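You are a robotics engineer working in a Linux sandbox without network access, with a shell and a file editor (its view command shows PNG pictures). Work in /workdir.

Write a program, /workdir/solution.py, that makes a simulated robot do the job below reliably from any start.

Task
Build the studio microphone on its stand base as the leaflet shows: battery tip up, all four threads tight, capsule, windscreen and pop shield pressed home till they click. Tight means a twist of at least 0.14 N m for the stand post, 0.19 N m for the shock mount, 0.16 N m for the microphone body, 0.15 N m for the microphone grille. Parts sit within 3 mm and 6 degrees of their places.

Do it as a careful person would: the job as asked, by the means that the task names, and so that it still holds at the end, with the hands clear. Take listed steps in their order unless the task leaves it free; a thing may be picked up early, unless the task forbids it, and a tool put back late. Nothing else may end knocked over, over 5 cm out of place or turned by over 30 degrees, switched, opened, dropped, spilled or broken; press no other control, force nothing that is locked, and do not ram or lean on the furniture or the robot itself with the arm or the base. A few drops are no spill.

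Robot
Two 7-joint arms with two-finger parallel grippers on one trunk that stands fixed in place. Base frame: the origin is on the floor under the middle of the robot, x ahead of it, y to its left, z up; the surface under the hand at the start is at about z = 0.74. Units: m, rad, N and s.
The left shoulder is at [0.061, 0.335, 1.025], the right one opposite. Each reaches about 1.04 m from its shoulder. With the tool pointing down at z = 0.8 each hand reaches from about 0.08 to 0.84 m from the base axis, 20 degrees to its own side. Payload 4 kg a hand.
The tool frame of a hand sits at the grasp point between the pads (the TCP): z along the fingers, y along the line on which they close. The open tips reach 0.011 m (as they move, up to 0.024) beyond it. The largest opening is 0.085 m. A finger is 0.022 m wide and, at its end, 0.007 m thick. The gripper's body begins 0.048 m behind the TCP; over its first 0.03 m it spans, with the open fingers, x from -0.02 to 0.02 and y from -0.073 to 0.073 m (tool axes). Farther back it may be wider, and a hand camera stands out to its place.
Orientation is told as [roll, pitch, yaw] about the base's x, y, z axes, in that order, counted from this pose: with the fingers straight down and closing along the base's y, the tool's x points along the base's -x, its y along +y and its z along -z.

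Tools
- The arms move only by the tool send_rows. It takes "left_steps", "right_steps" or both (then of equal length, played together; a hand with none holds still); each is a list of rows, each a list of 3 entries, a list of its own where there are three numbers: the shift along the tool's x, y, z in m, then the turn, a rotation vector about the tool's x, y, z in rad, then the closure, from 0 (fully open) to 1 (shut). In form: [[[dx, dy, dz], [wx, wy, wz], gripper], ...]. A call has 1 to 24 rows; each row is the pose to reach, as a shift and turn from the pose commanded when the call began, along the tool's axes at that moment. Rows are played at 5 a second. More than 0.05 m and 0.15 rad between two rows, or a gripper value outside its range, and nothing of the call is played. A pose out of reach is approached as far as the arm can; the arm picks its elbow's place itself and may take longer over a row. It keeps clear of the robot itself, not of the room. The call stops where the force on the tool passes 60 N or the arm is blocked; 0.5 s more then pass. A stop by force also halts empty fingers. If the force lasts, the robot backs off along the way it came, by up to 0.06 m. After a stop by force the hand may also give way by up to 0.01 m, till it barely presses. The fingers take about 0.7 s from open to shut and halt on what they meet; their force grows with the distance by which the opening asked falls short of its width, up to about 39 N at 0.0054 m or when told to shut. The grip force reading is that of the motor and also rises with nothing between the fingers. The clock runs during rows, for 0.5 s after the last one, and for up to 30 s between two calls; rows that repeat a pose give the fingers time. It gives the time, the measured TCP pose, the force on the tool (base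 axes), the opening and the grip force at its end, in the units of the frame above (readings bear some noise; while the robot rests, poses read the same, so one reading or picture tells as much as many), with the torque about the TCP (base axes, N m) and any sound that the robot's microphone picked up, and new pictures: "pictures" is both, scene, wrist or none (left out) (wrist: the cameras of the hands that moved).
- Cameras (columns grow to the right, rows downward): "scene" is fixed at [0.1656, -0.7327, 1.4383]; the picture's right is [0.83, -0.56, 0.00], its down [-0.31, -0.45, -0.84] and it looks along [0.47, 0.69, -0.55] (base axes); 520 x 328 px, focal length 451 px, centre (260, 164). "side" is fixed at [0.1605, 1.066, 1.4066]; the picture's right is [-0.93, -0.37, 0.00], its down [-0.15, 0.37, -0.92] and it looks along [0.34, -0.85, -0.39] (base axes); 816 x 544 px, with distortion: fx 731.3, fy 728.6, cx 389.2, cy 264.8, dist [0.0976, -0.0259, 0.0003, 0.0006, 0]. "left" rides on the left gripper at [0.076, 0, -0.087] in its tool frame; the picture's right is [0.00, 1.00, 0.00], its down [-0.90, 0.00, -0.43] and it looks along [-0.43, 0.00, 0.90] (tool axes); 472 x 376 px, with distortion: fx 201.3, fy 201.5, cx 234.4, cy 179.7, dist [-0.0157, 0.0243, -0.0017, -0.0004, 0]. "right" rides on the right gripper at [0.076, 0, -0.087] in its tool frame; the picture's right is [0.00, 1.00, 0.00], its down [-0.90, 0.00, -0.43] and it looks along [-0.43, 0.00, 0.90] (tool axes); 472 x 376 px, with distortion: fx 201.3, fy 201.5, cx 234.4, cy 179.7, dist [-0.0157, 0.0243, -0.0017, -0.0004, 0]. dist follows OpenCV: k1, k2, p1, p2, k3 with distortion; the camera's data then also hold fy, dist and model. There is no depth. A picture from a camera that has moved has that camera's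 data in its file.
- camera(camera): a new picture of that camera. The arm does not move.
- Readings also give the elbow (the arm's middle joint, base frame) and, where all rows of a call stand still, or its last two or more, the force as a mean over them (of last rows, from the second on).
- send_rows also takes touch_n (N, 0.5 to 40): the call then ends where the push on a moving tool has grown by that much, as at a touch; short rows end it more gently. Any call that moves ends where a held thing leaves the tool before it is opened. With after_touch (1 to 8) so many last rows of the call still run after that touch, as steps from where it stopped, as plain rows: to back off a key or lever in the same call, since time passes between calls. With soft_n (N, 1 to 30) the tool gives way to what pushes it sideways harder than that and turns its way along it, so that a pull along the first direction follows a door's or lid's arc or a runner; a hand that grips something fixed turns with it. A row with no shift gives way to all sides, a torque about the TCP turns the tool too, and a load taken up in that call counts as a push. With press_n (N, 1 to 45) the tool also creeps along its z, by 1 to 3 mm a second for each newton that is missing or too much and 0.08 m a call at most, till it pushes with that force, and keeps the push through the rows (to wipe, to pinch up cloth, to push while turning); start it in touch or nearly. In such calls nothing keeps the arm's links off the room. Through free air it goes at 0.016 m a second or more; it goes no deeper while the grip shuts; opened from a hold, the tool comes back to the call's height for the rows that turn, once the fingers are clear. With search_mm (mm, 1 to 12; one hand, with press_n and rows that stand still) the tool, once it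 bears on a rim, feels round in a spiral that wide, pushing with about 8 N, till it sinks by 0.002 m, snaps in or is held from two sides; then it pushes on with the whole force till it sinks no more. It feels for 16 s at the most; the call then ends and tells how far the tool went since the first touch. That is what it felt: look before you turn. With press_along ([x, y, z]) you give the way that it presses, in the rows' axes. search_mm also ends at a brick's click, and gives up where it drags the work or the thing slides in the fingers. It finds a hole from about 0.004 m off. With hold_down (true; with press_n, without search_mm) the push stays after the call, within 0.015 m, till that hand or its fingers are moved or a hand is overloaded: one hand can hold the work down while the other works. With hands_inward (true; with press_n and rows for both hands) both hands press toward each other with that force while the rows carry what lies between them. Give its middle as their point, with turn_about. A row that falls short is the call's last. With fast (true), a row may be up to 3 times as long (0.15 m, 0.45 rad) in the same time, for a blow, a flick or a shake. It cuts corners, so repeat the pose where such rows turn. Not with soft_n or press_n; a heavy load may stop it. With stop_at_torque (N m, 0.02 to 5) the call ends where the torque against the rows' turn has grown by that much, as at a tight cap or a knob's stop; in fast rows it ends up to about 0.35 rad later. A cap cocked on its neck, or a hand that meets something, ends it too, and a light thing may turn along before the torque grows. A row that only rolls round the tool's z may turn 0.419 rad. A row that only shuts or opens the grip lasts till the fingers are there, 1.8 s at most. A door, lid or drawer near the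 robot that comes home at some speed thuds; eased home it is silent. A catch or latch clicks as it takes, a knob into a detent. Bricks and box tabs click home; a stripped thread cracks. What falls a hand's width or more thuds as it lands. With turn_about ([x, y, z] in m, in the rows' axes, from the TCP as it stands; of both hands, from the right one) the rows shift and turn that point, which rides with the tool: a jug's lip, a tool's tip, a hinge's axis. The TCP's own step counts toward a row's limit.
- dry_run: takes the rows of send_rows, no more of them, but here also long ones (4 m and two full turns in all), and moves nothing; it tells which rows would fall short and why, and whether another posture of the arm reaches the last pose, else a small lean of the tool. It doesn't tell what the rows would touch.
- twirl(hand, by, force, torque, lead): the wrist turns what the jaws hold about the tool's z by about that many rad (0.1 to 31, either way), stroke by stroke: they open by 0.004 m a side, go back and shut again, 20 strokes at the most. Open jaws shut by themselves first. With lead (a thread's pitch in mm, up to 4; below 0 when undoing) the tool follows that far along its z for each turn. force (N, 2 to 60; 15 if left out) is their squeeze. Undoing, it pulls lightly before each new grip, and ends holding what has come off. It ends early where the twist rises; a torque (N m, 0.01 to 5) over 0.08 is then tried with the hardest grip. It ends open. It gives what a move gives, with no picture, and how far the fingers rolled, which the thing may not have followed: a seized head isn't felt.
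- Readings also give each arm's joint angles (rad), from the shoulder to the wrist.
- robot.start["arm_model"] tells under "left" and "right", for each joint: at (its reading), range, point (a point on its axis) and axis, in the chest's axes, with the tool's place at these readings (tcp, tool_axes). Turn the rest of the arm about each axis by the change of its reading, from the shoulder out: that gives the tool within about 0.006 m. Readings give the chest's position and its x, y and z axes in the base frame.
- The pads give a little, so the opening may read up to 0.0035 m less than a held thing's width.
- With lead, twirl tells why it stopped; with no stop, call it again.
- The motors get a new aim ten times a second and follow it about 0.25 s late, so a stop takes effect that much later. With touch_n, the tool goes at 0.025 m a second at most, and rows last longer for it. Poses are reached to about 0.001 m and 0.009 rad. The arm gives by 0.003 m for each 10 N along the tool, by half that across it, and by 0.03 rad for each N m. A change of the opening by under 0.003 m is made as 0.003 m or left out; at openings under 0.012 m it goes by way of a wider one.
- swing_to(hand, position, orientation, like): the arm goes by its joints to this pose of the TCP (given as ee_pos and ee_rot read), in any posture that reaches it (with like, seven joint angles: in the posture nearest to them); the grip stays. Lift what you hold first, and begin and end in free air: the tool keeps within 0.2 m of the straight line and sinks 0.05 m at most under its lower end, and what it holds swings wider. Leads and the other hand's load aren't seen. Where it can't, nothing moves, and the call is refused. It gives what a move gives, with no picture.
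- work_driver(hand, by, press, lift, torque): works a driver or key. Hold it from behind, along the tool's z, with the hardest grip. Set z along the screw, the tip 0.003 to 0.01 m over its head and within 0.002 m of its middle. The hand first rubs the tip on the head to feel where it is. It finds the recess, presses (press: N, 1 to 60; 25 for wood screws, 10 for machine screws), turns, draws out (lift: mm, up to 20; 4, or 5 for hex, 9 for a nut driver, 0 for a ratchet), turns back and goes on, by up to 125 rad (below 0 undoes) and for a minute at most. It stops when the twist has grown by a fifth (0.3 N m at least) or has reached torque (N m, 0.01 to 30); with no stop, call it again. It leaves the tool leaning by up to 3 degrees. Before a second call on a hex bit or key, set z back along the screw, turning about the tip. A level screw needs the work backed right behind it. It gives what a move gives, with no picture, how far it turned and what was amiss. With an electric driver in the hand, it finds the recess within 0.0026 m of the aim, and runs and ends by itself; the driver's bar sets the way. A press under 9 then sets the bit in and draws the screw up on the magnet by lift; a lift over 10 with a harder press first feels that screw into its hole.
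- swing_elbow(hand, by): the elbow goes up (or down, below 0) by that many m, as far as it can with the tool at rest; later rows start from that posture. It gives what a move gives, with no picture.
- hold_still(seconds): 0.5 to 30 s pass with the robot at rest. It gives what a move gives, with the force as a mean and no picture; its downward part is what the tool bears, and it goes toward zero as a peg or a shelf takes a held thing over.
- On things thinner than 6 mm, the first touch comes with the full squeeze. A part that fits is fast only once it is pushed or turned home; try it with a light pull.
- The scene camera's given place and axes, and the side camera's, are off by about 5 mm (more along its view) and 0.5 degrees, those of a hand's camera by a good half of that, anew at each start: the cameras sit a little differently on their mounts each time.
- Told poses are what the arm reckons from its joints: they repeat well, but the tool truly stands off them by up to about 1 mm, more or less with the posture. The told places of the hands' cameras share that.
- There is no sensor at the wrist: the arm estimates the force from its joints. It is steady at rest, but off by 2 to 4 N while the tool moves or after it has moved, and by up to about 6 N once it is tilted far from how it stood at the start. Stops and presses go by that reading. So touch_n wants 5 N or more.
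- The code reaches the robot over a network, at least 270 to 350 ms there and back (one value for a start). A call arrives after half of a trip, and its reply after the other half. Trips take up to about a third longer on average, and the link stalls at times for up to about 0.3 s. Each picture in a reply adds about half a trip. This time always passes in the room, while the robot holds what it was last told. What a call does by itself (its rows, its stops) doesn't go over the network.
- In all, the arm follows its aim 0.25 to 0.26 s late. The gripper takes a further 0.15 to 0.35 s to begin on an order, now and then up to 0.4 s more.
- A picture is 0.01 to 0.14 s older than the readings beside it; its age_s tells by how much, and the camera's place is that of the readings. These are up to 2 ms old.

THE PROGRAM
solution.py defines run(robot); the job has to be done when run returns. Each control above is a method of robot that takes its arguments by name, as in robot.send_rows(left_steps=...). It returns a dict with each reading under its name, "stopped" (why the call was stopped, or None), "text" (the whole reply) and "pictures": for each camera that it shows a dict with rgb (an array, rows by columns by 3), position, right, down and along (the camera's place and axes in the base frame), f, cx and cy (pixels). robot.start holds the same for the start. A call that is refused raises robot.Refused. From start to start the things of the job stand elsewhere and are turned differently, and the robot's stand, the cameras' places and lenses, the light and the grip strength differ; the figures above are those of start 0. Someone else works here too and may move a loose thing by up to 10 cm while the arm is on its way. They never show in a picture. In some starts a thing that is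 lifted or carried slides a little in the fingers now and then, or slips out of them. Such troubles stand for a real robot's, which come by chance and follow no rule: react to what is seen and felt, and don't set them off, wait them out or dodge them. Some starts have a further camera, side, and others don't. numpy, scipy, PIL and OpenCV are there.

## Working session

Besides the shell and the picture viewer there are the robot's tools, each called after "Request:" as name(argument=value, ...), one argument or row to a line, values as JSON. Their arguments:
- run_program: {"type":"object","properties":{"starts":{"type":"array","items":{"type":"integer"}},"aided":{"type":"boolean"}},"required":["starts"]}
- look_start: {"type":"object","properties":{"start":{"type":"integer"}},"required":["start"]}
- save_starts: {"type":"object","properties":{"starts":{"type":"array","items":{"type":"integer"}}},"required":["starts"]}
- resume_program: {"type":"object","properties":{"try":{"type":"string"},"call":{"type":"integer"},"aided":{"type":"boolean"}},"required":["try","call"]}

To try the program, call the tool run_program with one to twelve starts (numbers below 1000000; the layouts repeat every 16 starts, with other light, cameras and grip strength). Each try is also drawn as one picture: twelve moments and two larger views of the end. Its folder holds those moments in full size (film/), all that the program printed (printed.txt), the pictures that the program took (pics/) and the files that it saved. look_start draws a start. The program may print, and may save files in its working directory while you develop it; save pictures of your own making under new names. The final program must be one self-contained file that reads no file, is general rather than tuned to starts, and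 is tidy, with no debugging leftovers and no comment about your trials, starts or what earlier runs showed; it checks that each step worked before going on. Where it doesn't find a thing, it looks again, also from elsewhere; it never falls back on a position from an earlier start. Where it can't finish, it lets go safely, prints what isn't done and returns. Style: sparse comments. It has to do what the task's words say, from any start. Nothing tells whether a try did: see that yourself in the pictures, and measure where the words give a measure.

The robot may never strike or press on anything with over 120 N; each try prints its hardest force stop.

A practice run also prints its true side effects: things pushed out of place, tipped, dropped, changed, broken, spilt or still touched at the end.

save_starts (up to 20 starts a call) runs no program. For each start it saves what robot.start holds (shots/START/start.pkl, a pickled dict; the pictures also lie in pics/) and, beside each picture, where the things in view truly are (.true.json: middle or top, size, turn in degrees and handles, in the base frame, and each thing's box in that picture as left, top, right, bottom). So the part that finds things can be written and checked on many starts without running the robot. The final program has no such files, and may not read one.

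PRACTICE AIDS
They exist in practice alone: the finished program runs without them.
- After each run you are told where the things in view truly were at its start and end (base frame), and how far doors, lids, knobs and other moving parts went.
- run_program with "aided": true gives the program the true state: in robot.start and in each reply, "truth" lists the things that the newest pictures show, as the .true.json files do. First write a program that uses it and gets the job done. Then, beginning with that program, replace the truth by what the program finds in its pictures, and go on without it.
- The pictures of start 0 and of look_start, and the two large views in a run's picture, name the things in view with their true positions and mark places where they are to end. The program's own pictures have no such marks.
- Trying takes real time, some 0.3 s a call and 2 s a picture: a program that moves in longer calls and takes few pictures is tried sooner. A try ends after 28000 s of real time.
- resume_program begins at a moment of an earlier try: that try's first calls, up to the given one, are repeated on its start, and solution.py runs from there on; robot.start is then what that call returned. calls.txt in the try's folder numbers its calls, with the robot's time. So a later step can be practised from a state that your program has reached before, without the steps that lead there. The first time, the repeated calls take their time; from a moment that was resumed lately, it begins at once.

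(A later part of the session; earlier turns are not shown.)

```bash
cd /workdir; cat src/1_model.py
```

```text
"""Build the studio microphone on its stand base.

The wrist cameras find the parts by fitting solid models to the colours they see. The base is
set flat on the free strip of desk; each part is stood up, taken from above, and screwed or
pressed onto it. Lengths are in metres, except in the tables of shapes, which are in mm.
"""
from contextlib import suppress
from dataclasses import dataclass

import cv2
import numpy as np
from scipy.spatial.transform import Rotation

DESK, MAT, TRUNK = 0.740, 0.752, 0.15
UP = np.array([0.0, 0.0, 1.0])
TOOL_DOWN = np.diag([-1.0, 1.0, -1.0])
SIDES = {"left": 1, "right": -1}
ROUND = np.arange(0, 360, 15)


class Trouble(Exception):
    """A step did not work."""


class Slipped(Trouble):
    """A part has left the fingers."""


class NoWay(Trouble):
    """No route leads to a pose."""


# ---------------------------------------------------------------- geometry

def norm(v):
    return np.linalg.norm(v, axis=-1)


def unit(v):
    return v / np.maximum(norm(v), 1e-9)[..., None]


def turn(vector):
    return Rotation.from_rotvec(vector).as_matrix()


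def angle_between(a, b):
    return np.arccos(np.clip(np.sum(a * b, axis=-1), -1, 1))


def swing(a, b):
    """The shortest turn from direction a to direction b, as a rotation vector."""
    return unit(np.cross(a, b)) * angle_between(a, b)


def rolled(R, angle):
    return R @ turn(UP * np.asarray(angle)[..., None])


def heading(angle):
    return np.stack([np.cos(angle), np.sin(angle), np.zeros_like(angle)], axis=-1)


def frame(z, x):
    """Axes with the given z, and x as near to the given one as can be."""
    z, x = np.broadcast_arrays(unit(z), x)
    y = unit(np.cross(z, x))
    return np.stack([np.cross(y, z), y, z], axis=-1)


def placed(points, p, R):
    return points @ np.swapaxes(R, -1, -2) + p[..., None, :]


def placed_spheres(spheres, p, R):
    centres = placed(spheres[..., :3], p, R)
    return np.concatenate([centres, np.broadcast_to(spheres[..., 3:], (*centres.shape[:-1], 1))], -1)


def grid(*axes):
    return np.stack(np.meshgrid(*axes, indexing="ij"), axis=-1).reshape(-1, len(axes))


def climb(score, steps, halvings):
    """Pattern search from zero; score takes a batch of parameter vectors."""
    best = np.zeros(len(steps))
    top = score(best[None])[0]
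    moves = np.concatenate([np.diag(steps), -np.diag(steps)])
    for _ in range(halvings + 1):
        for _ in range(12):
            gains = score(best + moves) - top
            if gains.max() <= 0:
                break
            joint = best + moves.T @ np.maximum(gains, 0) / gains.max()
            joint_gain = score(joint[None])[0] - top
            best = joint if joint_gain > gains.max() else best + moves[gains.argmax()]
            top += max(joint_gain, gains.max())
        moves = moves / 2
    return best, top


# ---------------------------------------------------------------- shapes

(UNKNOWN, WOOD, TEAL, PAPER, GREY, BLACK, CORD, STEEL, BRASS, GOLD, WHITE, GREEN, MESH,
 FOAM, MIRROR) = range(15)
METALS = [STEEL, BRASS, GOLD]


class Piece:
    """A convex solid of one material: an upright cylinder, or a box if it has half sizes."""

    def __init__(self, material, low, high, size, top=None, at=(0, 0), across=False):
        self.material, self.round = material, np.isscalar(size)
        self.span, self.size, self.top = np.array([low, high]), size, top
        self.centre = np.array([*at, (low + high) / 2]) / 1000
        self.axes = np.eye(3)[:, [1, 2, 0]] if across else np.eye(3)
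        self.half = np.array([*np.broadcast_to(size, 2), (high - low) / 2]) / 1000
        if self.round:
            outline = heading(np.linspace(0, 2 * np.pi, 40 if size > 30 else 20, endpoint=False))
        else:
            outline = grid([-1, 1], [-1, 1], [0])
        taper = 1 if top is None else top / size
        self.ends = (outline - UP) * self.half, (outline * taper + UP) * self.half

    def cut(self, lift, floor, ceiling):
        """What lies between two heights of the cylinder once it is lifted, or None."""
        span = self.span + 1000 * lift
        if span[1] > 1000 * floor + 0.5 and span[0] < 1000 * ceiling + 0.5:
            return Piece(self.material, *np.clip(span, 1000 * floor, 1000 * ceiling), self.size, self.top)
        return None

    def points(self, spacing=1.0):
        share = np.linspace(0, 1, 2 + int(2 * self.half[2] / spacing))[:, None, None]
        points = (self.ends[0] * (1 - share) + self.ends[1] * share).reshape(-1, 3)
        return placed(points, self.centre, self.axes)

    def distance(self, points):
        q = np.abs((points - self.centre) @ self.axes)
        if self.round:
            q[..., 0], q[..., 1] = np.hypot(q[..., 0], q[..., 1]), -1
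        q -= self.half
        return norm(np.maximum(q, 0)) + np.minimum(q.max(axis=-1), 0)


class Thing:
    """Pieces stacked along z from the thing's bottom; p and R place it, p is None if lost."""

    def __init__(self, name, pieces):
        self.name, self.p, self.R = name, None, np.eye(3)
        self.grip = GRIPS.get(name)
        self.shape(pieces)

    def shape(self, pieces):
        self.pieces = pieces
        corners = [piece.points() for piece in pieces]
        self.corners = np.concatenate(corners)
        self.cuts = np.cumsum([0] + [len(c) for c in corners])
        self.levels = np.array([piece.centre[2] for piece in pieces])
        self.solids = [piece for piece in pieces if piece.half[2] > 0]
        self.skin = np.concatenate([piece.points(0.008) for piece in self.solids])
        self.length = self.corners[:, 2].max()
        self.radius = norm(self.corners[:, :2]).max()
        self.round = all(piece.round for piece in pieces)

    @property
    def axis(self):
        return self.R[:, 2]

    @property
    def middle(self):
        return self.p + self.axis * self.length / 2

    def moved_by(self, p, R):
        """How far its ends would be from where they are."""
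        return max(norm(p - self.p), norm(p - self.p + (R[:, 2] - self.axis) * self.length))

    def distance(self, points):
        """Signed distance of points; beyond a few centimetres only a lower bound."""
        result = norm(points - self.middle) - np.hypot(self.radius, self.length / 2)
        near = result < 0.08
        local = (points[near] - self.p) @ self.R
        result[near] = np.min([piece.distance(local) for piece in self.solids], axis=0)
        return result


SOCKET_REACH, DISC_TOP = 0.054, 0.012
SHAPES = {
    "base": [Piece(GREY, 0, 12, 69.5), Piece(GREY, 12, 26, 13), Piece(STEEL, 26, 36, 4.7),
             Piece(BLACK, 12, 34, (8, 11), at=(54, 0)), Piece(STEEL, 34, 34, (8, 11), at=(54, 0)),
             Piece(BLACK, 34.1, 34.1, (2.5, 5.5), at=(54, 0))],
    "post": [Piece(BLACK, 0, 0, 5), Piece(STEEL, 0, 42, 11), Piece(STEEL, 42, 52, 4.7)],
    "shock mount": [Piece(BLACK, 0, 11, 20), Piece(BLACK, 11, 34, 27.3), Piece(CORD, 34, 34, 25),
                    Piece(BLACK, 34.1, 34.1, 17)],
    "body": [Piece(STEEL, 0, 19, 13.5), Piece(BRASS, 19, 40, 22), Piece(BLACK, 40, 43, 22),
             Piece(BRASS, 43, 68, 22), Piece(GOLD, 68, 78, 18), Piece(BLACK, 78, 78, 7.5)],
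    "battery": [Piece(GREEN, 0, 36, 7), Piece(WHITE, 36, 50, 7)],
    "capsule": [Piece(BLACK, 0, 0, 6), Piece(WHITE, 0, 22, 13.2), Piece(GOLD, 22, 34, 12)],
    "grille": [Piece(BLACK, 0, 0, 18.5), Piece(STEEL, 0, 11, 20.7), Piece(MESH, 11, 48, 21.4),
               Piece(MESH, 48, 56, 21.4, top=12)],
    "windscreen": [Piece(BLACK, 0, 0, 18), Piece(FOAM, 0, 45, 28.5), Piece(FOAM, 45, 55, 28.5, top=23)],
    "pop shield": [Piece(STEEL, 0, 18, (2.5, 5.5)), Piece(BLACK, 18, 58, (6, 9)),
                   Piece(BLACK, 58, 138, 3), Piece(BLACK, 174, 182, 40, across=True)],
}

# In mm: the width at the grip, where the fingertips are in a grip from above, and the heights
# at which a slanted grip may cross the axis.
GRIPS = {
    "base": (26, 15, ()),
    "post": (22, 20, (22, 29)),
    "shock mount": (54, 13, (22,)),
    "body": (44, 42, (42, 33, 52)),
    "battery": (14, 38, (26, 18, 34)),
    "capsule": (26.5, 6, (15,)),
    "grille": (43, 18, (26, 34)),
    "windscreen": (57, 18, (26, 34)),
    "pop shield": (18, None, (38, 44)),
}


@dataclass
class Seat:
    bottom: float       # of the seated part, over the bottom of the base
    joint: float        # the height from which the part shows
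    inside: float       # this near its seat, the part has passed every rim
    pitch: float = 0.0  # of its thread, in mm
    push: float = 0.0   # a force that makes it click home
    feeler: float = 0.0  # the opening at which the fingertips land on its top


SEATS = {
    "post": Seat(0.026, 0.026, 0.0075, pitch=1.7),
    "shock mount": Seat(0.068, 0.068, 0.0075, pitch=1.7, feeler=0.048),
    "body": Seat(0.085, 0.102, 0.014, pitch=1.5),
    "battery": Seat(0.127, 0.163, 0.03),
    "capsule": Seat(0.163, 0.163, 0.011, push=36),
    "grille": Seat(0.155, 0.155, 0.005, pitch=1.2),
    "windscreen": Seat(0.1665, 0.1665, 0.06, push=20),
    "pop shield": Seat(0.016, 0.034, 0.005, push=30),
}

# The mat's own axes: x from its front edge toward the leaflet, y to the left, z from its top.
MAT_HALF_WIDTH, DESK_EDGE = 0.275, -0.255
LEAFLET_FOOT, LEAFLET_HALF_WIDTH, LEAFLET_LEAN = 0.25, 0.215, np.radians(32)
LEAFLET_TOP, OTHER_LEAFLETS, WALL = 0.28, 0.36, 0.47
FIXTURES = {
    "small ring": ((0.035, -0.126, 0), [Piece(WHITE, 0, 16, 12), Piece(BLACK, 16, 16, 7)]),
    "large ring": ((0.115, 0.129, 0), [Piece(WHITE, 0, 16, 20.5), Piece(TEAL, 16, 16, 14)]),
    "holder": ((0.124, 0.228, 0), [Piece(WHITE, 0, 17, (10, 15))]),
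}

WIDEST = 0.085
CAMERA_PLACE, CAMERA_ALONG = np.array([0.076, 0.0, -0.087]), unit(np.array([-0.43, 0.0, 0.903]))

# Rows of x, y, z in the tool's axes and a radius; a finger's are from the inner edge of its tip.
FINGER = np.array([(x * side, y, z, 0) for side in (-1, 0, 1) for x, y, z in (
    (11, 0, 0), (11, 7, 0), (11, 0, -18), (11, 8, -14), (11, 0, -36), (12, 15, -24),
    (14, 20, -38), (14, 31, -50), (14, 31, -64), (20, 10, -56))]) / 1000
PALM = np.array([(0, y, -68, 21) for y in (-45, -22, 0, 22, 45)]
                + [(0, 0, z, 42) for z in (-100, -125)]
                + [(0, 0, z, 52) for z in (-160, -200, -240, -280, -320)]
                + [(82, 0, -97, 23), (56, 0, -114, 12), (-41, 0, -94, 21), (-41, 0, -112, 21)]
                + [(62, y, -155, 24) for y in (-28, 0, 28)]) / 1000


def tip_reach(gap):
    return np.sqrt(0.0575 ** 2 - (gap / 2 - 0.0057) ** 2) - 0.033


def hand_spheres(gap):
    """The hand as spheres in its tool axes, for one opening or an array of them."""
    gap = np.asarray(gap, float)[..., None, None]
    finger = FINGER + gap / 2 * [0, 1, 0, 0] + tip_reach(gap) * [0, 0, 1, 0]
    palm = np.broadcast_to(PALM, (*finger.shape[:-2], *PALM.shape))
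    return np.concatenate([finger, finger * [1, -1, 1, 1], palm], axis=-2)
```

```bash
cd /workdir; cat src/3_vision.py
```

```text
PALM_ROW = 285
EDGE_BLUR = 1.0


class View:
    """A wrist picture, undistorted, with the odds of each material at each pixel."""

    def __init__(self, picture, correction, gap):
        self.focal = np.array([picture["f"], picture.get("fy", picture["f"])])
        self.centre = np.array([picture["cx"], picture["cy"]]) - 0.5
        self.told_p = np.array(picture["position"])
        self.told_R = np.column_stack([picture["right"], picture["down"], picture["along"]])
        matrix = np.eye(3)
        matrix[:2] = np.column_stack([np.diag(self.focal), self.centre])
        lens = np.array(picture.get("dist", [0.0] * 5))
        rgb = np.ascontiguousarray(picture["rgb"], dtype=np.uint8)
        self.size = np.array(rgb.shape[1::-1])
        seen = cv2.undistort(np.full(rgb.shape[:2], 255, np.uint8), matrix, lens)
        seen[PALM_ROW:] = 0
        self.p, self.R = CAMERA_PLACE, frame(CAMERA_ALONG, [0, 1, 0])
        for finger in hand_spheres(gap)[:-len(PALM), :3].reshape(2, -1, 3):
            outline = cv2.convexHull(self.project(finger).astype(np.int32))
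            cv2.polylines(cv2.fillConvexPoly(seen, outline, 0), [outline], True, 0, 14)
        self.seen = seen == 255
        self.aim(correction)
        logs = np.log(cv2.undistort(rgb, matrix, lens).astype(np.float32) + 8)
        green = logs[..., 1]
        chroma = cv2.GaussianBlur(logs @ LOG_COLOUR_AXES.T, (0, 0), 0.7)
        grain = cv2.GaussianBlur(np.abs(green - cv2.GaussianBlur(green, (0, 0), 1.5)), (0, 0), 1.5)
        self.colour = np.dstack([chroma, green, np.log(grain + 0.02)])

    def aim(self, correction):
        """Place the camera, given its shift and turn from where it is told to be."""
        self.p = self.told_p + self.told_R @ correction[:3]
        self.R = self.told_R @ turn(correction[3:])

    def project(self, points):
        local = (points - self.p) @ self.R
        return local[..., :2] / np.maximum(local[..., 2:], 1e-3) * self.focal + self.centre

    def sample(self, image, points):
        """The image's values where the points appear, and which of them are seen at all."""
        pixels = np.rint(self.project(points)).astype(int)
        inside = np.clip(pixels, 0, self.size - 1)
        at = inside[:, 1], inside[:, 0]
        return image[at], self.seen[at] & (inside == pixels).all(axis=1)

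    def classify(self, mat):
        pixels = grid(np.arange(self.size[1]), np.arange(self.size[0]))[:, ::-1]
        rays = np.c_[(pixels - self.centre) / self.focal, np.ones(len(pixels))] @ self.R.T
        self.ground = mat.backdrop(self.p, rays).reshape(self.seen.shape)
        self.balance()
        mean, spread = COLOURS[:, 3:7], COLOURS[:, 7:]
        x = self.colour.reshape(-1, 4)
        log_density = (x ** 2 @ (-0.5 / spread ** 2).T + x @ (mean / spread ** 2).T
                       - np.sum(0.5 * (mean / spread) ** 2 + np.log(spread), axis=1))
        density = np.exp(log_density - log_density.max(axis=1, keepdims=True))
        density *= np.where(self.ground.reshape(-1, 1) == WOOD, COLOURS[:, 1], COLOURS[:, 2])
        odds = density @ (COLOURS[:, :1] == np.arange(MIRROR + 1)) + 1e-12
        odds /= odds.sum(axis=1, keepdims=True)
        odds[:, [GREY, BLACK]] = odds[:, [GREY, BLACK]] @ [[1, 0.4], [0.2, 1]]
        # The side of upright metal mostly mirrors what it stands on.
        odds[:, MIRROR] = (0.3 * odds[:, [*METALS, GREY, BLACK, MESH]].sum(axis=1)
                           + 0.7 * odds[:, [WOOD, TEAL]].sum(axis=1))
        self.odds = np.log(odds + 0.02).astype(np.float32).reshape(*self.seen.shape, -1)

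    def balance(self):
        offsets = np.concatenate([self.colour[self.seen & (self.ground == material)][::7, :3] - usual
                                  for material, usual in GROUND_COLOURS.items()])
        if len(offsets) > 100:
            cast = np.median(offsets, axis=0)
            for reach in (0.25, 0.12):
                cast = np.median(offsets[norm(offsets[:, :2] - cast[:2]) <= reach], axis=0)
            self.colour[..., :3] -= np.nan_to_num(cast)

    def paint(self, thing, p, R, margin=0):
        """For each pose: a window of the picture, and 1 + the material expected in it or 0."""
        pixels = self.project(placed(thing.corners, p, R))
        counts = np.diff(thing.cuts)
        centres = np.add.reduceat(pixels, thing.cuts[:-1], axis=1) / counts[:, None]
        pixels -= EDGE_BLUR * unit(pixels - np.repeat(centres, counts, axis=1))
        low = np.clip(pixels.min(axis=1) - margin, 0, self.size).astype(int)
        high = np.clip(pixels.max(axis=1) + margin + 2, 0, self.size).astype(int)
        fixed = np.rint(np.clip(pixels - low[:, None], -2000, 2000) * 16).astype(np.int32)
        level = np.sum((self.p - p) * R[:, :, 2], axis=1)
        orders = np.argsort(-np.abs(thing.levels - level[:, None]), axis=1)
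        for (u0, v0), (u1, v1), corners, order, up in zip(low, high, fixed, orders, R[:, 2, 2]):
            labels = np.zeros((v1 - v0, u1 - u0), np.uint8)
            for i in order if labels.size else ():
                outline, material = corners[thing.cuts[i]:thing.cuts[i + 1]], thing.pieces[i].material
                if material in METALS and abs(up) > 0.8:
                    cv2.fillConvexPoly(labels, cv2.convexHull(outline), 1 + MIRROR, shift=4)
                    outline = outline.reshape(2, -1, 2)[int(up > 0)]
                cv2.fillConvexPoly(labels, cv2.convexHull(outline), 1 + material, shift=4)
            yield (slice(v0, v1), slice(u0, u1)), labels


class Mat:
    """The mat with the leaflet that leans on it."""

    def __init__(self, views):
        cells = grid(np.arange(0.25, 1.0, 0.004), np.arange(-0.7, 0.7, 0.004), [MAT])
        votes = np.zeros(len(cells))
        samples = [view.sample(view.colour[..., :2] @ [1, 0.5], cells) for view in views]
        wood = np.percentile(np.concatenate([warmth[seen] for warmth, seen in samples]), 65)
        for warmth, seen in samples:
            votes += seen * ((warmth < wood - 0.48) * 1.0 - (warmth > wood - 0.25))
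        cells, votes = cells[votes != 0], np.sign(votes[votes != 0])
        near = cells[(votes > 0) & (cells[:, 0] > 0.38)]
        if len(near) < 1500:
            raise Trouble("the mat was not found")
        guess = np.array([np.percentile(near[:, 0], 10), np.median(near[:, 1]), 0.0])

        def agreement(change):
            x, y, yaw = guess + change
            self.p, self.R = np.array([x, y, MAT]), turn(UP * yaw)
            return votes @ np.clip(0.5 - self.outside(self.local(cells)) / 0.004, 0, 1)

        best, _ = climb(lambda changes: np.array([agreement(c) for c in changes]),
                        [0.02, 0.02, 0.04], 5)
        agreement(best)
        self.leaflet_normal = np.array([-np.cos(LEAFLET_LEAN), 0, np.sin(LEAFLET_LEAN)])

    def local(self, points):
        return (points - self.p) @ self.R

    @staticmethod
    def outside(local):
        return np.maximum(-local[..., 0], np.abs(local[..., 1]) - MAT_HALF_WIDTH)

    def height(self, points):
        return np.where(self.outside(self.local(points)) < 0.001, MAT, DESK)

    def before_leaflet(self, local):
        return (local - [LEAFLET_FOOT, 0, 0]) @ self.leaflet_normal

    def backdrop(self, origin, rays):
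        """The material that each ray meets where no part is in the way."""
        origin, rays = self.local(origin), rays @ self.R
        hits = origin + rays * (origin[2] / np.maximum(-rays[:, 2:], 1e-6))
        ground = np.where(self.outside(hits) < 0, TEAL, WOOD)
        ground[(hits[:, 0] < DESK_EDGE) | (hits[:, 0] > 0.48) | (np.abs(hits[:, 1]) > 0.9)] = UNKNOWN
        closing = np.maximum(-rays @ self.leaflet_normal, 1e-6)
        hits = origin + rays * (self.before_leaflet(origin) / closing)[:, None]
        ground[(np.abs(hits[:, 1]) < LEAFLET_HALF_WIDTH) & (np.abs(hits[:, 2] - 0.135) < 0.135)] = PAPER
        return ground
```

```bash
cd /workdir; cat src/4_scene.py
```

```text
SURE = 0.35


class Fit:
    """Scores poses of one thing by how much better they explain the pictures than its absence."""

    def __init__(self, scene, thing, views):
        self.scene, self.thing, self.views, self.gains = scene, thing, views, []
        for view in views:
            expected, taken = view.ground.copy(), np.zeros_like(view.seen)
            for other in sorted(scene.things(thing), key=lambda t: -norm(t.middle - view.p)):
                (window, labels), = view.paint(other, other.p[None], other.R[None])
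                expected[window][labels > 0] = labels[labels > 0] - 1
                taken[window] |= labels > 0
            gain = np.zeros((*taken.shape, MIRROR + 3), np.float32)
            gain[..., 1:-1] = view.odds - np.take_along_axis(view.odds, expected[..., None], 2)
            gain[..., -1] = -gain.max(axis=2)
            gain[expected == UNKNOWN] = np.clip(gain[expected == UNKNOWN], -1, 0.2)
            gain[expected == PAPER] = np.minimum(gain[expected == PAPER], 1)
            gain[taken] = np.maximum(gain[taken], 0) / 2
            gain[~view.seen] = 0
            self.gains.append(gain)
        self.index = np.arange(taken.size).reshape(taken.shape) * (MIRROR + 3)

    def evidence(self, p, R, rim=False):
        """Summed gain of each pose; with rim, less what is left unexplained just around it."""
        total = np.zeros(len(p))
        for view, gain in zip(self.views, self.gains):
            for i, (window, labels) in enumerate(view.paint(self.thing, p, R, 4 * rim)):
                if rim and labels.size:
                    near, far = (cv2.dilate(labels, np.ones((n, n), np.uint8)) for n in (3, 9))
                    labels[(far > 0) & (near == 0)] = MIRROR + 2
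                total[i] += gain.take(self.index[window] + labels).sum()
        return total

    def area(self, p, R):
        """The pixels that the thing would show in all the pictures together."""
        return sum(np.count_nonzero(view.seen[window] & (labels > 0)) for view in self.views
                   for window, labels in view.paint(self.thing, p[None], R[None]))

    def in_sight(self):
        """Whether some picture shows most of the place where the thing is thought to be."""
        skin = placed(self.thing.skin, self.thing.p, self.thing.R)
        return any(view.sample(view.seen, skin)[1].mean() > 0.7 for view in self.views)

    def quality(self, p, R):
        return self.evidence(p[None], R[None], rim=True)[0] / (self.area(p, R) + 100)

    def settle(self, p, R):
        points = placed(self.thing.skin, p, R)
        return p - UP * (points[..., 2] - self.scene.height(points, self.thing)).min(axis=-1)[..., None]

    def refine(self, p, R, step=0.004, halvings=3):
        thing = self.thing
        centre = UP * thing.length / 2
        if thing.round:
            R = frame(R[:, 2], UP + [0.01, 0.003, 0])
        middle, area = p + R @ centre, self.area(p, R) + 100
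        lever = max(thing.length / 2, thing.radius)

        def poses(changes):
            changes = np.pad(changes, ((0, 0), (0, thing.round)))
            turned = R @ turn(changes[:, 3:] / lever)
            rest = self.settle(middle + changes[:, :3] - turned @ centre, turned)
            return rest + UP * changes[:, 2:3], turned

        def score(changes):
            ps, Rs = poses(changes)
            height = (ps + Rs @ centre)[:, 2] + 2 * np.abs(changes[:, 2])
            return self.evidence(ps, Rs) / area - 25 * height

        best, _ = climb(score, [step] * (6 - thing.round), halvings)
        ps, Rs = poses(best[None])
        return ps[0], Rs[0]

    def adjust(self, p, R, leeway, pivot=None, axes=np.eye(3)):
        """The best fit near a pose, given how far it may well shift along and turn about the axes."""
        freedoms = np.diag(leeway)[np.flatnonzero(leeway)]
        pivot = p if pivot is None else pivot

        def poses(changes):
            shift, spin = (half @ axes.T for half in np.hsplit(changes @ freedoms, 2))
            return pivot + shift + turn(spin) @ (p - pivot), turn(spin) @ R

        best, _ = climb(lambda changes: self.evidence(*poses(changes)) - 10 * norm(changes) ** 2,
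                        [0.5] * len(freedoms), 4)
        ps, Rs = poses(best[None])
        return ps[0], Rs[0]

    def at_rest(self, p, R):
        """The best fit near a pose that stands or lies flat."""
        thing = self.thing
        middle = p + R[:, 2] * thing.length / 2
        if thing.round:
            R = frame(R[:, 2], UP + [0.01, 0.003, 0])
        steepest = R[:, np.abs(R[2]).argmax()]
        R = turn(swing(steepest * np.sign(steepest[2]), UP)) @ R
        p = self.settle(middle - R[:, 2] * thing.length / 2, R)
        yaw = 0 if thing.round and abs(R[2, 2]) > 0.5 else 0.2
        return self.adjust(p, R, [0.008, 0.008, 0, 0, 0, yaw], p + R[:, 2] * thing.length / 2)

    def propped(self, p, R):
        """Whether there is a step or a thing that it could lean on in this pose."""
        skin = placed(self.thing.skin, p, R)
        return (np.ptp(self.scene.height(skin, self.thing)) > 0
                or self.scene.clearance(np.pad(skin, ((0, 0), (0, 1))), self.thing) < 0.002)

    def track(self, p, R):
        """The best fit near a pose, or like it, in which the thing could stay."""
        free = [self.refine(*pose, 0.002, 2) for pose in self.variants(*self.refine(p, R))]
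        poses = [self.at_rest(*pose) for pose in [(p, R), *free]]
        return self.choose(poses + [pose for pose in free if self.propped(*pose)])

    def find(self):
        """The thing's pose, near its last one or elsewhere; p is None if it is not in sight."""
        thing, scene = self.thing, self.scene
        if thing.name == "pop shield":
            slots = [(scene.holder.p, scene.holder.R)]
            if "windscreen" not in scene.parts and scene.base.p is not None:
                slots.append(scene.seat(thing))
            pose = self.choose([self.adjust(*slot, [0.0007, 0.0007, 0, 0.04, 0.04, 0.05]) for slot in slots])
            if self.quality(*pose) > 2 * SURE:
                return pose
        poses = [] if thing.p is None else [self.track(thing.p, thing.R)]
        if not poses or self.quality(*poses[0]) < 3 * SURE or thing.moved_by(*poses[0]) > 0.008:
            poses.append(self.track(*self.search()))
        pose = self.choose(poses)
        free = self.scene.from_walls(placed(thing.skin, *pose)).min() > -0.012
        return pose if free and self.quality(*pose) > SURE else (None, thing.R)

    def postures(self):
        around = np.linspace(0, 2 * np.pi, 16, endpoint=False)
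        if self.thing.name == "base":
            return turn(UP * around[:, None])
        lying = frame(heading(around), -UP)
        return np.concatenate([lying, [np.eye(3), TOOL_DOWN]]) if self.thing.round else lying

    def spots(self, cue, count=6):
        """Places on the desk where the pictures agree on a blob of the cue's size and colour."""
        along, across = np.arange(DESK_EDGE, LEAFLET_FOOT + 0.1, 0.005), np.arange(-0.6, 0.6, 0.005)
        cells = placed(grid(along, across, [0]), self.scene.mat.p, self.scene.mat.R)
        cells[:, 2] = self.scene.height(cells, self.thing) + 1.4 * cue.half.min()
        free = self.scene.from_walls(cells) > 0
        own = [1 + piece.material for piece in self.thing.solids]
        votes, voters = np.zeros(len(cells)), np.zeros(len(cells))
        for view, gain in zip(self.views, self.gains):
            values, seen = view.sample(gain, cells)
            votes += seen * np.maximum(values[:, own].max(axis=1) + values[:, 1 + cue.material], 0)
            voters += seen
        votes = (free * votes / (voters + 0.5)).reshape(len(along), -1)
        blur = 0.7 * cue.half[0] / 0.005
        blobs = cv2.GaussianBlur(votes, (0, 0), blur) - cv2.GaussianBlur(votes, (0, 0), 2.5 * blur)
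        peaks = np.flatnonzero(blobs == cv2.dilate(blobs, np.ones((5, 5), np.uint8)))
        return cells[peaks[np.argsort(-blobs.flat[peaks])[:count]]]

    def search(self):
        """A rough fit, anywhere on the desk."""
        cue = max(self.thing.solids, key=lambda piece: piece.half[0] * piece.half[1:].max())
        turns, starts = self.postures(), []
        for spot in self.spots(cue):
            ps = self.settle(spot - turns @ cue.centre, turns)
            scores = self.evidence(ps, turns, rim=True)
            starts += [(scores[i], ps[i], turns[i]) for i in np.argsort(-scores)[:3]]
        starts.sort(key=lambda start: -start[0])
        return self.choose([self.refine(p, R, 0.006, 1) for _, p, R in starts[:6]])

    def variants(self, p, R):
        """The pose, and others that look much like it."""
        if self.thing.name == "base":
            turns = R @ turn(UP * np.linspace(0, 2 * np.pi, 48)[:, None])
            return [(p, turns[self.evidence(np.tile(p, (48, 1)), turns).argmax()])]
        if self.thing.round:
            return [(p, R), (p + R[:, 2] * self.thing.length, R @ TOOL_DOWN)]
        return [(p, R)]

    def choose(self, poses):
        return poses[self.evidence(*map(np.array, zip(*poses)), rim=True).argmax()]


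class Scene:
    """What is known of the desk: the mat, what is fixed on it, and the parts."""

    def __init__(self):
        self.mat, self.holder, self.fixtures, self.fitted = None, None, [], []
        self.parts = {name: Thing(name, pieces) for name, pieces in SHAPES.items()}
        self.base = self.parts["base"]

    def find_mat(self, views):
        self.mat, self.fixtures = Mat(views), []
        for name, (place, pieces) in FIXTURES.items():
            fixture = Thing(name, pieces)
            fixture.p, fixture.R = self.mat.p + self.mat.R @ place, self.mat.R
            self.fixtures.append(fixture)
        self.holder = self.fixtures[-1]

    def things(self, apart_from=None):
        return [thing for thing in (*self.fixtures, *self.parts.values())
                if thing is not apart_from and thing.p is not None]

    def height(self, points, thing):
        """Of what the thing could rest on at these points: the desk, the mat or the base's disc."""
        ground, base = self.mat.height(points), self.base
        if base in self.fitted and thing is not base:
            ground[norm(points[..., :2] - base.p[:2]) < base.radius] = base.p[2] + DISC_TOP
        return ground

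    def headroom(self, spheres):
        """How far each set of spheres is above the desk and the mat."""
        local = self.mat.local(spheres[..., :3])
        above_mat = np.maximum(local[..., 2], self.mat.outside(local))
        return (np.minimum(spheres[..., 2] - DESK, above_mat) - spheres[..., 3]).min(axis=-1)

    def from_walls(self, points):
        """How far points are from the leaflets, the wall and the robot's trunk."""
        local = self.mat.local(points)
        aside = np.abs(local[..., 1])
        between = np.minimum(aside - LEAFLET_HALF_WIDTH, OTHER_LEAFLETS - aside)
        least = np.max([self.mat.before_leaflet(local), local[..., 2] - LEAFLET_TOP, between], axis=0)
        return np.min([least, WALL - local[..., 0], norm(points[..., :2]) - TRUNK], axis=0)

    def clearance(self, spheres, apart_from=None):
        """How far each set of spheres is from all that stands on the desk or around it."""
        least = self.from_walls(spheres[..., :3])
        for thing in self.things(apart_from):
            least = np.minimum(least, thing.distance(spheres[..., :3]))
        return (least - spheres[..., 3]).min(axis=-1)

    def stands(self, part):
        """Whether the part is upright, on level ground."""
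        around = part.p + part.radius * heading(np.radians(ROUND))
        return angle_between(part.axis, UP) < 0.1 and np.ptp(self.height(around, part)) == 0

    def seat(self, part):
        """The part's place in the finished microphone; the pop shield's x points at it."""
        p = self.base.p + UP * SEATS[part.name].bottom
        if part.round:
            return p, np.eye(3)
        return p + self.base.R[:, 0] * SOCKET_REACH, self.base.R @ turn(np.pi * UP)

    def join(self, part):
        """Make the seated part one thing with the base, leaving out what is hidden."""
        seat = SEATS[part.name]
        self.fitted.append(part)
        if seat.pitch:
            self.base.grip = part.grip[0], part.grip[1] + 1000 * seat.bottom, ()
        if part.round:
            lower = [piece.cut(0, -1, seat.joint) if piece.round else piece for piece in self.base.pieces]
            upper = [piece.cut(seat.bottom, seat.joint, 1) for piece in part.pieces]
            self.base.shape([piece for piece in lower + upper if piece])
            del self.parts[part.name]
```

```bash
cd /workdir; cat src/5_arm.py src/6_plan.py
```

```text
# ---------------------------------------------------------------- arms

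LOAD_SHIFTED = "left the tool"


def path(corners, R0, R1, stride, turned=(0, 1), winding=0):
    """Rows of poses along the corners, with a rest at each; turned is the share of the way from
    R0 to R1 at each corner. The tool's z swings the short way, and the tool rolls about it."""
    tilt = swing(R0[:, 2], R1[:, 2])
    rest = (turn(tilt) @ R0).T @ R1
    roll = np.arctan2(rest[1, 0], rest[0, 0]) + 2 * np.pi * winding
    keys, rows = np.c_[corners, turned], []
    for start, end in zip(keys, keys[1:]):
        angle = (end[3] - start[3]) * np.hypot(norm(tilt), roll)
        count = int(np.ceil(max(norm(end[:3] - start[:3]) / stride, angle / 0.1)))
        rows += [*np.linspace(start, end, count + 1)[1:], end]
    rows = np.array(rows)
    return rows[:, :3], rolled(turn(rows[:, 3:] * tilt) @ R0, rows[:, 3] * roll)


class Arm:
    def __init__(self, robot, hand):
        self.robot, self.hand, self.side = robot, hand, SIDES[hand]
        model, chest = robot.start["arm_model"][hand], np.array(robot.start["chest position"])
        self.zero, self.limits = np.array(model["at"]), np.array(model["range"]).T
        self.pivots, self.axes = np.array(model["point"]) + chest, unit(np.array(model["axis"]))
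        self.tcp = np.array(model["tcp"]) + chest
        self.tool = Rotation.from_matrix(np.array(model["tool_axes"]).T).as_matrix()
        self.correction, self.calibrated = np.zeros(6), False
        self.closure, self.heard = 0.0, ""
        self.load = None
        self.read(robot.start)

    def read(self, reply):
        self.p = np.array(reply[f"{self.hand}_ee_pos"])
        self.R = Rotation.from_euler("xyz", reply[f"{self.hand}_ee_rot"]).as_matrix() @ TOOL_DOWN
        self.q = np.array(reply[f"{self.hand}_joint angles"])
        self.gap = reply[f"{self.hand}_finger_gap"]
        self.force = np.array(reply[f"{self.hand}_ft_force"])
        self.torque = np.array(reply[f"{self.hand}_ft_torque"])
        self.stopped = reply.get("stopped") or ""
        self.heard += " ".join(line for line in reply["text"].splitlines() if line.startswith("heard"))
        if self.load:
            self.load.follow()
        return reply

    def kinematics(self, q):
        """Tool poses, Jacobians and the joints' places for a batch of joint angles."""
        R, shift = np.tile(np.eye(3), (len(q), 1, 1)), np.zeros((len(q), 3))
        pivots, axes = np.empty((2, len(q), 7, 3))
        for i in range(7):
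            pivots[:, i], axes[:, i] = R @ self.pivots[i] + shift, R @ self.axes[i]
            R = R @ turn(np.outer(q[:, i] - self.zero[i], self.axes[i]))
            shift = pivots[:, i] - R @ self.pivots[i]
        p = R @ self.tcp + shift
        jacobian = np.concatenate([np.cross(axes, p[:, None] - pivots), 0.3 * axes], axis=2)
        return p, R @ self.tool, jacobian.transpose(0, 2, 1), pivots

    def solve(self, p, R, near=None, rounds=25):
        """Joint angles for a batch of poses, and their strain: 0 easy, over 1 out of reach."""
        if near is None:
            way = p - 0.3 * R[:, :, 2] - self.pivots[1]
            q = np.tile([0, 0.5, 0, 1.5, 0, 1.1, 0], (len(p), 1))
            q[:, 0] = self.axes[0, 2] * np.arctan2(way[:, 1], way[:, 0])
            rest = self.kinematics(q)[1].transpose(0, 2, 1) @ R
            q[:, 6] = np.arctan2(rest[:, 1, 0], rest[:, 0, 0]) * (self.axes[6] @ self.tool[:, 2])
        else:
            q = np.broadcast_to(near, (len(p), 7)).copy()
        low, high = self.limits - [[0] * 6 + [9], [0] * 6 + [-9]]
        for _ in range(rounds):
            at, axes, jacobian, _ = self.kinematics(q)
            error = np.c_[p - at, 0.3 * Rotation.from_matrix(R @ axes.transpose(0, 2, 1)).as_rotvec()]
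            transposed = jacobian.transpose(0, 2, 1)
            inverse = transposed @ np.linalg.inv(jacobian @ transposed + 2e-4 * np.eye(6))
            wish = (0.3 * (np.clip(q, low + 0.5, high - 0.5) - q) - q * [0, 0, 0.1, 0, 0, 0, 0])
            step = wish + (inverse @ (error[..., None] - jacobian @ wish[..., None]))[..., 0]
            q = np.clip(q + step / np.maximum(1, np.abs(step).max(axis=1) / 0.4)[:, None], low, high)
        if near is None:
            q[:, 6] = (q[:, 6] + np.pi) % (2 * np.pi) - np.pi
        room = np.c_[q - self.limits[0], self.limits[1] - q, 1.6 - q[:, 0], q[:, 3] - 0.25, q[:, 5] - 0.05]
        strain = np.maximum(0, 1 - room / 0.45) ** 2 * 1.7
        return q, strain.max(axis=1) + np.maximum(0, norm(error) - 0.002) / 0.003

    def upright(self, p, roll):
        """The tool's axes when it points down at p, rolled from the middle of the wrist's range."""
        return rolled(frame(-UP, p - self.pivots[1]), roll)

    def forearm(self, q):
        """Spheres along the lower forearm, for a batch of joint angles."""
        pivots = self.kinematics(q)[3]
        centres = pivots[:, 5:6] + (pivots[:, 3:4] - pivots[:, 5:6]) * np.linspace(0, 0.45, 4)[:, None]
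        return np.pad(centres, ((0, 0), (0, 0), (0, 1)), constant_values=0.06)

    def play(self, ps, Rs, **options):
        """Send the tool through these poses; False if a call was stopped."""
        for first in range(0, len(ps), 24):
            shifts = (ps[first:first + 24] - self.p) @ self.R
            turns = Rotation.from_matrix(self.R.T @ Rs[first:first + 24]).as_rotvec()
            rows = [[s, t, self.closure] for s, t in zip(shifts.tolist(), turns.tolist())]
            self.read(self.robot.send_rows(**{f"{self.hand}_steps": rows}, **options))
            if self.stopped:
                return False
        return True

    def move(self, p, R=None, stride=0.02, **options):
        """Go straight to a pose, also if the load shifts; False if something else stops the tool."""
        R = self.R if R is None else R
        while not self.play(*path([self.p, p], self.R, R, stride), **options):
            if LOAD_SHIFTED not in self.stopped:
                return False
        return True

    def mend_posture(self):
        """The arm lets its elbow sink, or begins with its shoulder turned round; the plans count
        on the elbow being up."""
        q = self.solve(self.p[None], self.R[None])[0][0]
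        if self.p[2] > 1.0 and not self.load and abs(q[0] - self.q[0]) > 1.0:
            angles = Rotation.from_matrix(self.R @ TOOL_DOWN).as_euler("xyz")
            with suppress(self.robot.Refused):
                self.read(self.robot.swing_to(hand=self.hand, position=self.p.tolist(),
                                              orientation=angles.tolist(), like=q.tolist()))
        wanted, now = self.kinematics(np.array([q, self.q]))[3][:, 3, 2]
        if wanted - now > 0.015:
            self.read(self.robot.swing_elbow(hand=self.hand, by=float(wanted - now)))

    def settle_at(self, p, R):
        for _ in range(3):
            if norm(p - self.p) > 0.0004 or norm(R - self.R).max() > 0.004:
                self.move(p, R)

    def grip(self, gap):
        self.closure = float(np.clip(1 - gap / WIDEST, 0, 1))
        self.play(self.p[None], self.R[None])

    def press(self, force, seconds, **options):
        rows = int(5 * seconds)
        self.play(np.tile(self.p, (rows, 1)), np.tile(self.R, (rows, 1, 1)), press_n=force,
                  press_along=(-UP @ self.R).tolist(), **options)


# ---------------------------------------------------------------- planning

FITTER = "right"
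SOCKET_HEADING = np.radians(-50)
STAND_OFF = 0.07
FIT, STAND, LAY, SHIFT = range(4)
PROGRESS_COST = np.array([0.0, 1.5, 4.0, 6.5])
SLANTS = 15, 30, 45, 55, 62, 68, 80, 90, 105, 120, 130, 145, 180


class Grasp:
    """A pose of a tool on a part; offset and attitude are the part's pose in the tool's axes."""

    def __init__(self, arm, part, p, R, width, opening, use):
        self.arm, self.part, self.width, self.opening, self.use = arm, part, width, opening, use
        self.fix(p, R)

    def fix(self, p, R):
        self.p, self.R = p, R
        self.offset, self.attitude = (self.part.p - p) @ R, R.T @ self.part.R

    def follow(self):
        """Move the part along with the hand, unless the fingers have lost it."""
        arm, part = self.arm, self.part
        if arm.gap < max(self.width - 0.009, self.width / 2):
            arm.load = part.p = None
            raise Slipped(f"the {part.name} slipped out of the fingers")
        part.p, part.R = arm.p + arm.R @ self.offset, arm.R @ self.attitude

    @property
    def before(self):
        return self.p - STAND_OFF * self.R[:, 2]

    def holding(self, p, R):
        """The tool's poses that bring the part to p and R."""
        axes = R @ self.attitude.T
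        return p - axes @ self.offset, axes


def crowding(distance, scale):
    return 4 * np.exp(-np.maximum(distance, -5 * scale) / scale)


def grips(part):
    """Ways to hold the part, in its own axes: fingertips, tool axes, width, use and cost."""
    width, top, levels = part.grip
    slant, level, depth, around = (rows := grid(SLANTS, levels, [0, 5, 12], ROUND)).T
    cost = 0.8 - depth / 24 + np.abs(level - levels[:1]) / 20 + 0.3 * (slant == 68)
    if part.name == "pop shield":
        rows = np.c_[rows, np.full(len(rows), FIT), cost][(np.abs(slant - 55) < 15) & (around == 180)]
    else:
        rows = np.r_[grid([0], [top], [0], ROUND, [FIT, STAND], [0]),
                     np.c_[rows, np.digitize(slant, [0, 70, 160]), cost]]
    slant, level, depth, around, use, cost = rows.T
    slant, radial = np.radians(slant)[:, None], heading(np.radians(around))
    along, closing = -np.cos(slant) * UP - np.sin(slant) * radial, np.cross(UP, radial)
    tips = (UP * level[:, None] + along * depth[:, None]) / 1000
    ways = [np.c_[tips, along, closing * flip, np.full(len(rows), width / 1000), use, cost]
            for flip in (1, -1)]
    if part.round:
        around, flip, depth = grid(np.radians(ROUND), [1, -1], [0.004, 0.009]).T
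        tips = UP * part.length / 2 + heading(around) * depth[:, None]
        by_ends = np.tile([part.length, LAY, 1], (len(tips), 1))
        ways.append(np.c_[tips, heading(around), flip[:, None] * UP, by_ends])
    tips, along, closing, rest = np.split(np.concatenate(ways), [3, 6, 9], axis=1)
    use = rest[:, 1].astype(int)
    return tips, frame(along, np.cross(closing, along)), rest[:, 0], use, rest[:, 2] + PROGRESS_COST[use]


def plan_grasp(scene, arms, part, failed=()):
    """The best grasp that brings the part nearer to being fitted, or None."""
    tips, R, width, use, cost = grips(part)
    R, tips = part.R @ R, placed(tips, part.p, part.R)
    p = tips - R[:, :, 2] * tip_reach(width)[:, None]
    lean = angle_between(R[:, :, 2], -UP)
    closed = placed_spheres(hand_spheres(width), p, R)
    cost += crowding(scene.headroom(closed) + 0.001, 0.001) + 0.5 * lean ** 2
    cost += crowding((part.distance(closed[:, -len(PALM):, :3]) - PALM[:, 3]).min(axis=1), 0.003)
    if part.round:
        cost[(use == FIT) & (not scene.stands(part))] = np.inf
    for grasp in failed:
        cost += 3 * np.exp(-norm(p - grasp.p) / 0.02 - norm(R - grasp.R).max(axis=1) / 0.5)
    index, margin = grid(np.flatnonzero((cost < 12) & (lean < 1.22)), [0.004, 0.007, 0.012]).T
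    p, R, width, use, cost = (values[index.astype(int)] for values in (p, R, width, use, cost))
    opening = np.minimum(width + 2 * margin, WIDEST)
    hand = placed_spheres(hand_spheres(opening), p, R)
    sweep = [hand - np.pad(R[:, None, :, 2] * back, ((0, 0), (0, 0), (0, 1)))
             for back in (0, 0.009, 0.025, 0.045, STAND_OFF)]
    sweep += [placed_spheres(hand_spheres(width), p + UP * lift, R) for lift in (0, 0.025)]
    cost += crowding(np.min([scene.clearance(spheres, part) for spheres in sweep], axis=0), 0.004)
    cost += crowding((opening - width) / 2, 0.002)

    options = []
    short = np.argsort(cost)[:500]
    for arm in arms.values():
        q, strain = arm.solve(p[short], R[short])
        strain = np.maximum(strain, arm.solve(p[short] - STAND_OFF * R[short, :, 2], R[short], q, 6)[1])
        strain[scene.clearance(arm.forearm(q)) < 0.01] = np.inf
        strain[(use[short] == FIT) & (arm.hand != FITTER) & part.round] = np.inf
        away = norm(p[short] - STAND_OFF * R[short, :, 2] - arm.p) + 0.05 * norm(R[short] - arm.R).max(axis=1)
        total = cost[short] + strain + 0.4 * np.minimum(away / 0.05, 1) + 0.3 * (arm.hand != FITTER)
        options += [(total[k], Grasp(arm, part, p[i], R[i], width[i], opening[i], use[i]))
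                    for k, i in enumerate(short) if strain[k] < 1]
    hopeless = set()
    for total, grasp in sorted(options, key=lambda option: option[0]):
        kind = grasp.arm, grasp.use, *np.round(part.axis @ np.c_[grasp.R, grasp.p], 3)
        if total < 16 and kind not in hopeless:
            if can_fit(scene, grasp) if grasp.use == FIT else plan_place(scene, arms, grasp):
                grasp.total = total
                return grasp
            if part.round and grasp.use != FIT:
                hopeless.add(kind)
    return None


def can_fit(scene, grasp):
    """Whether the hand can centre the part by a crosswise grip, and bring it to its seat."""
    part, arm = grasp.part, grasp.arm
    if part.name == "base":
        return False
    if not part.round:
        p, R = grasp.holding(*scene.seat(part))
        return np.isfinite(ease(scene, arm, p[None], R[None], grasp.width + 0.006, part)[0])
    R = rolled(grasp.R, np.linspace(0, np.pi / 2, 7))
    p = np.tile(grasp.p, (7, 1))
    spheres = placed_spheres(hand_spheres(grasp.opening), p, R)
    return scene.clearance(spheres, part).min() > 0.006 and arm.solve(p, R)[1].max() < 0.7


def ease(scene, arm, p, R, gap, part):
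    """The cost of coming to each of these poses along the tool's z; infinite where it can't be."""
    hand, back = hand_spheres(gap), STAND_OFF * R[:, :, 2]
    q, strain = arm.solve(p, R)
    free = scene.clearance(arm.forearm(q), part)
    for shift in (0, 0.05 * UP, -back):
        free = np.minimum(free, scene.clearance(placed_spheres(hand, p + shift, R), part))
        strain = np.maximum(strain, arm.solve(p + shift, R, q, 5)[1])
    fine = (strain < 0.9) & (free > 0.008) & (scene.headroom(placed_spheres(hand, p, R)) > 0.002)
    return np.where(fine, crowding(free, 0.008) + 2 * strain, np.inf)


def plan_side_view(scene, grasp):
    """A pose of the tool that shows the part from another side than the way in to the grasp."""
    aside = heading(np.radians([90, 135, 180, 225, 270])) @ grasp.R.T
    p = grasp.before + np.concatenate([0.11 * aside + UP * rise for rise in (0.01, 0.06, 0.12)])
    R = np.tile(grasp.R, (len(p), 1, 1))
    cost = sum(ease(scene, grasp.arm, at, R, WIDEST, None) for at in (p, (p + grasp.before) / 2))
    cost += 8 * p[:, 2] + norm(p - grasp.arm.p)
    return p[cost.argmin()] if np.isfinite(cost.min()) else grasp.before + 0.04 * UP, grasp.R


def plan_place(scene, arms, grasp):
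    """Where to set the grasped part down in the open, as its (p, R), or None."""
    part, mat, gap = grasp.part, scene.mat, min(grasp.width + 0.02, WIDEST)
    if part is scene.base:
        spots = placed(grid([-0.125, -0.105], np.arange(-0.24, 0.2, 0.02), [0]), mat.p, mat.R)
        turns = turn(UP * SOCKET_HEADING)[None]
        cost = 6 * np.abs(spots[:, 1] + 0.04)
    else:
        rows = [-0.14, -0.1, -0.06, 0.05, 0.08, 0.11, 0.14]
        spots = placed(grid(rows, np.arange(-0.2, 0.21, 0.04), [0]), mat.p, mat.R)
        posture = {FIT: np.eye(3), STAND: np.eye(3), SHIFT: TOOL_DOWN}.get(grasp.use)
        if posture is None:
            posture = frame(-grasp.attitude[2] * [1, 1, 0], UP).T
        turns = turn(UP * np.radians(ROUND)[:, None]) @ posture
        to_base = norm(spots - scene.base.p)
        cost = (2 * norm(spots - part.p) + 2 * to_base + 30 * np.maximum(0.15 - to_base, 0)
                + 0.5 * (mat.height(spots) < MAT) + 10 * np.maximum(spots[:, 0] - 0.6, 0))
    spots[:, 2] = mat.height(spots)
    room = scene.clearance(np.c_[spots + 0.02 * UP, np.full(len(spots), part.radius)][:, None], part)
    cost += np.where(room > 0.02, crowding(room, 0.02), np.inf)
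    spot, way = grid(np.argsort(cost)[:16], range(len(turns))).T
    R = turns[way]
    p = spots[spot] - R[:, :, 2] * [1, 1, 0] * part.length / 2
    p[:, 2] -= (R[:, 2] @ part.skin.T).min(axis=1)
    at, axes = grasp.holding(p, R)
    cost = cost[spot] + ease(scene, grasp.arm, at, axes, gap, part) + 0.15 * norm(axes - grasp.R).max(axis=1)
    if grasp.use == LAY:
        top = R[:, :, 2]
        cost += ease(scene, arms[FITTER], spots[spot] + 0.045 * UP, frame(-UP - 0.55 * top, top), gap, part)
    best = cost.argmin()
    return (p[best], R[best]) if np.isfinite(cost[best]) else None


def ways(start, end, low):
    """Corners of routes, and how far the tool has turned at each: first those up, across and
    down, the short or low ones foremost; then detours drawn at random."""
    def in_order(routes):
        def cost(route):
            corners, turned = route
            length = norm(np.diff(corners, axis=0)).sum()
            return length + 3 * low * corners[:, 2].max() + abs(turned[2] - 0.5) / 8
        return sorted(routes, key=cost)

    sideways, plain = unit(np.cross(end - start + [1e-6, 0, 0], UP)), []
    for rise, aside, arch, turned in grid(np.arange(0, 0.34, 0.03), [0, 0.1, -0.1, 0.2, -0.2],
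                                          [0, 0.08], [0.5, 0, 1]):
        level = min(start[2], end[2]) + rise
        first, last = (p + UP * max(level - p[2], 0) for p in (start, end))
        middle = (first + last) / 2 + aside * sideways + arch * UP
        plain.append((np.array([start, first, middle, last, end]), [0, 0, turned, 1, 1]))
    random, detours = np.random.default_rng(0), []
    for spread in np.linspace(0.02, 0.12, 800):
        first, middle, last = random.normal(spread * UP, spread, (3, 3))
        corners = [start, start + first, (start + first + end + last + middle) / 2, end + last, end]
        detours.append((np.array(corners), [0, *np.sort(np.clip(random.uniform(-0.5, 1.5, 3), 0, 1)), 1]))
    return in_order(plain) + in_order(detours)


def plan_route(scene, arm, p, R):
    """Rows that take the tool to p and R, clear of things and within the joints' ranges."""
    spheres, held, margin = hand_spheres(arm.gap), None, 0.025
    if arm.load:
        held, margin = arm.load.part, 0.015
        skin = placed(held.skin[::3], arm.load.offset, arm.load.attitude)
        spheres = np.r_[spheres, np.pad(skin, ((0, 0), (0, 1)))]
    q = arm.solve(np.array([arm.p, p]), np.array([arm.R, R]))[0]
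    q[0, 6] += 2 * np.pi * np.round((arm.q[6] - q[0, 6]) / (2 * np.pi))
    ps, Rs = path([arm.p, p], arm.R, R, 0.05)
    rolls = np.unwrap(np.r_[q[0, 6], arm.solve(ps, Rs)[0][:, 6]])
    winding = np.round((q[1, 6] - rolls[-1]) / (2 * np.pi) * (arm.axes[6] @ arm.tool[:, 2]))
    best, least = None, 1.0
    for corners, turned in ways(arm.p, p, bool(held)):
        ps, Rs = path(corners, arm.R, R, 0.025 if held else 0.04, turned, winding)
        fault = 0
        if scene.mat:
            shapes = placed_spheres(spheres, ps, Rs)
            free = np.minimum(scene.clearance(shapes, held), scene.headroom(shapes) - 0.008)
            from_ends = np.minimum(norm(ps - arm.p), norm(ps - p))
            wanted = np.minimum(margin, min(free[0], free[-1]) + 0.15 * from_ends)
            fault = max(0, (wanted - free).max()) / (0.75 * margin)
        if fault < least:
            q, strain = arm.solve(ps, Rs, rounds=15)
            fault += 2 * max(0, strain.max() - max(0.6, strain[0], strain[-1]))
            fault += bool(scene.mat and scene.clearance(arm.forearm(q), held).min() < -0.005)
        if fault < least - 0.1:
            best, least = (ps, Rs), fault
        if least < 0.2:
            break
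    if best is None:
        raise NoWay(f"the {arm.hand} arm finds no way")
    return best
```

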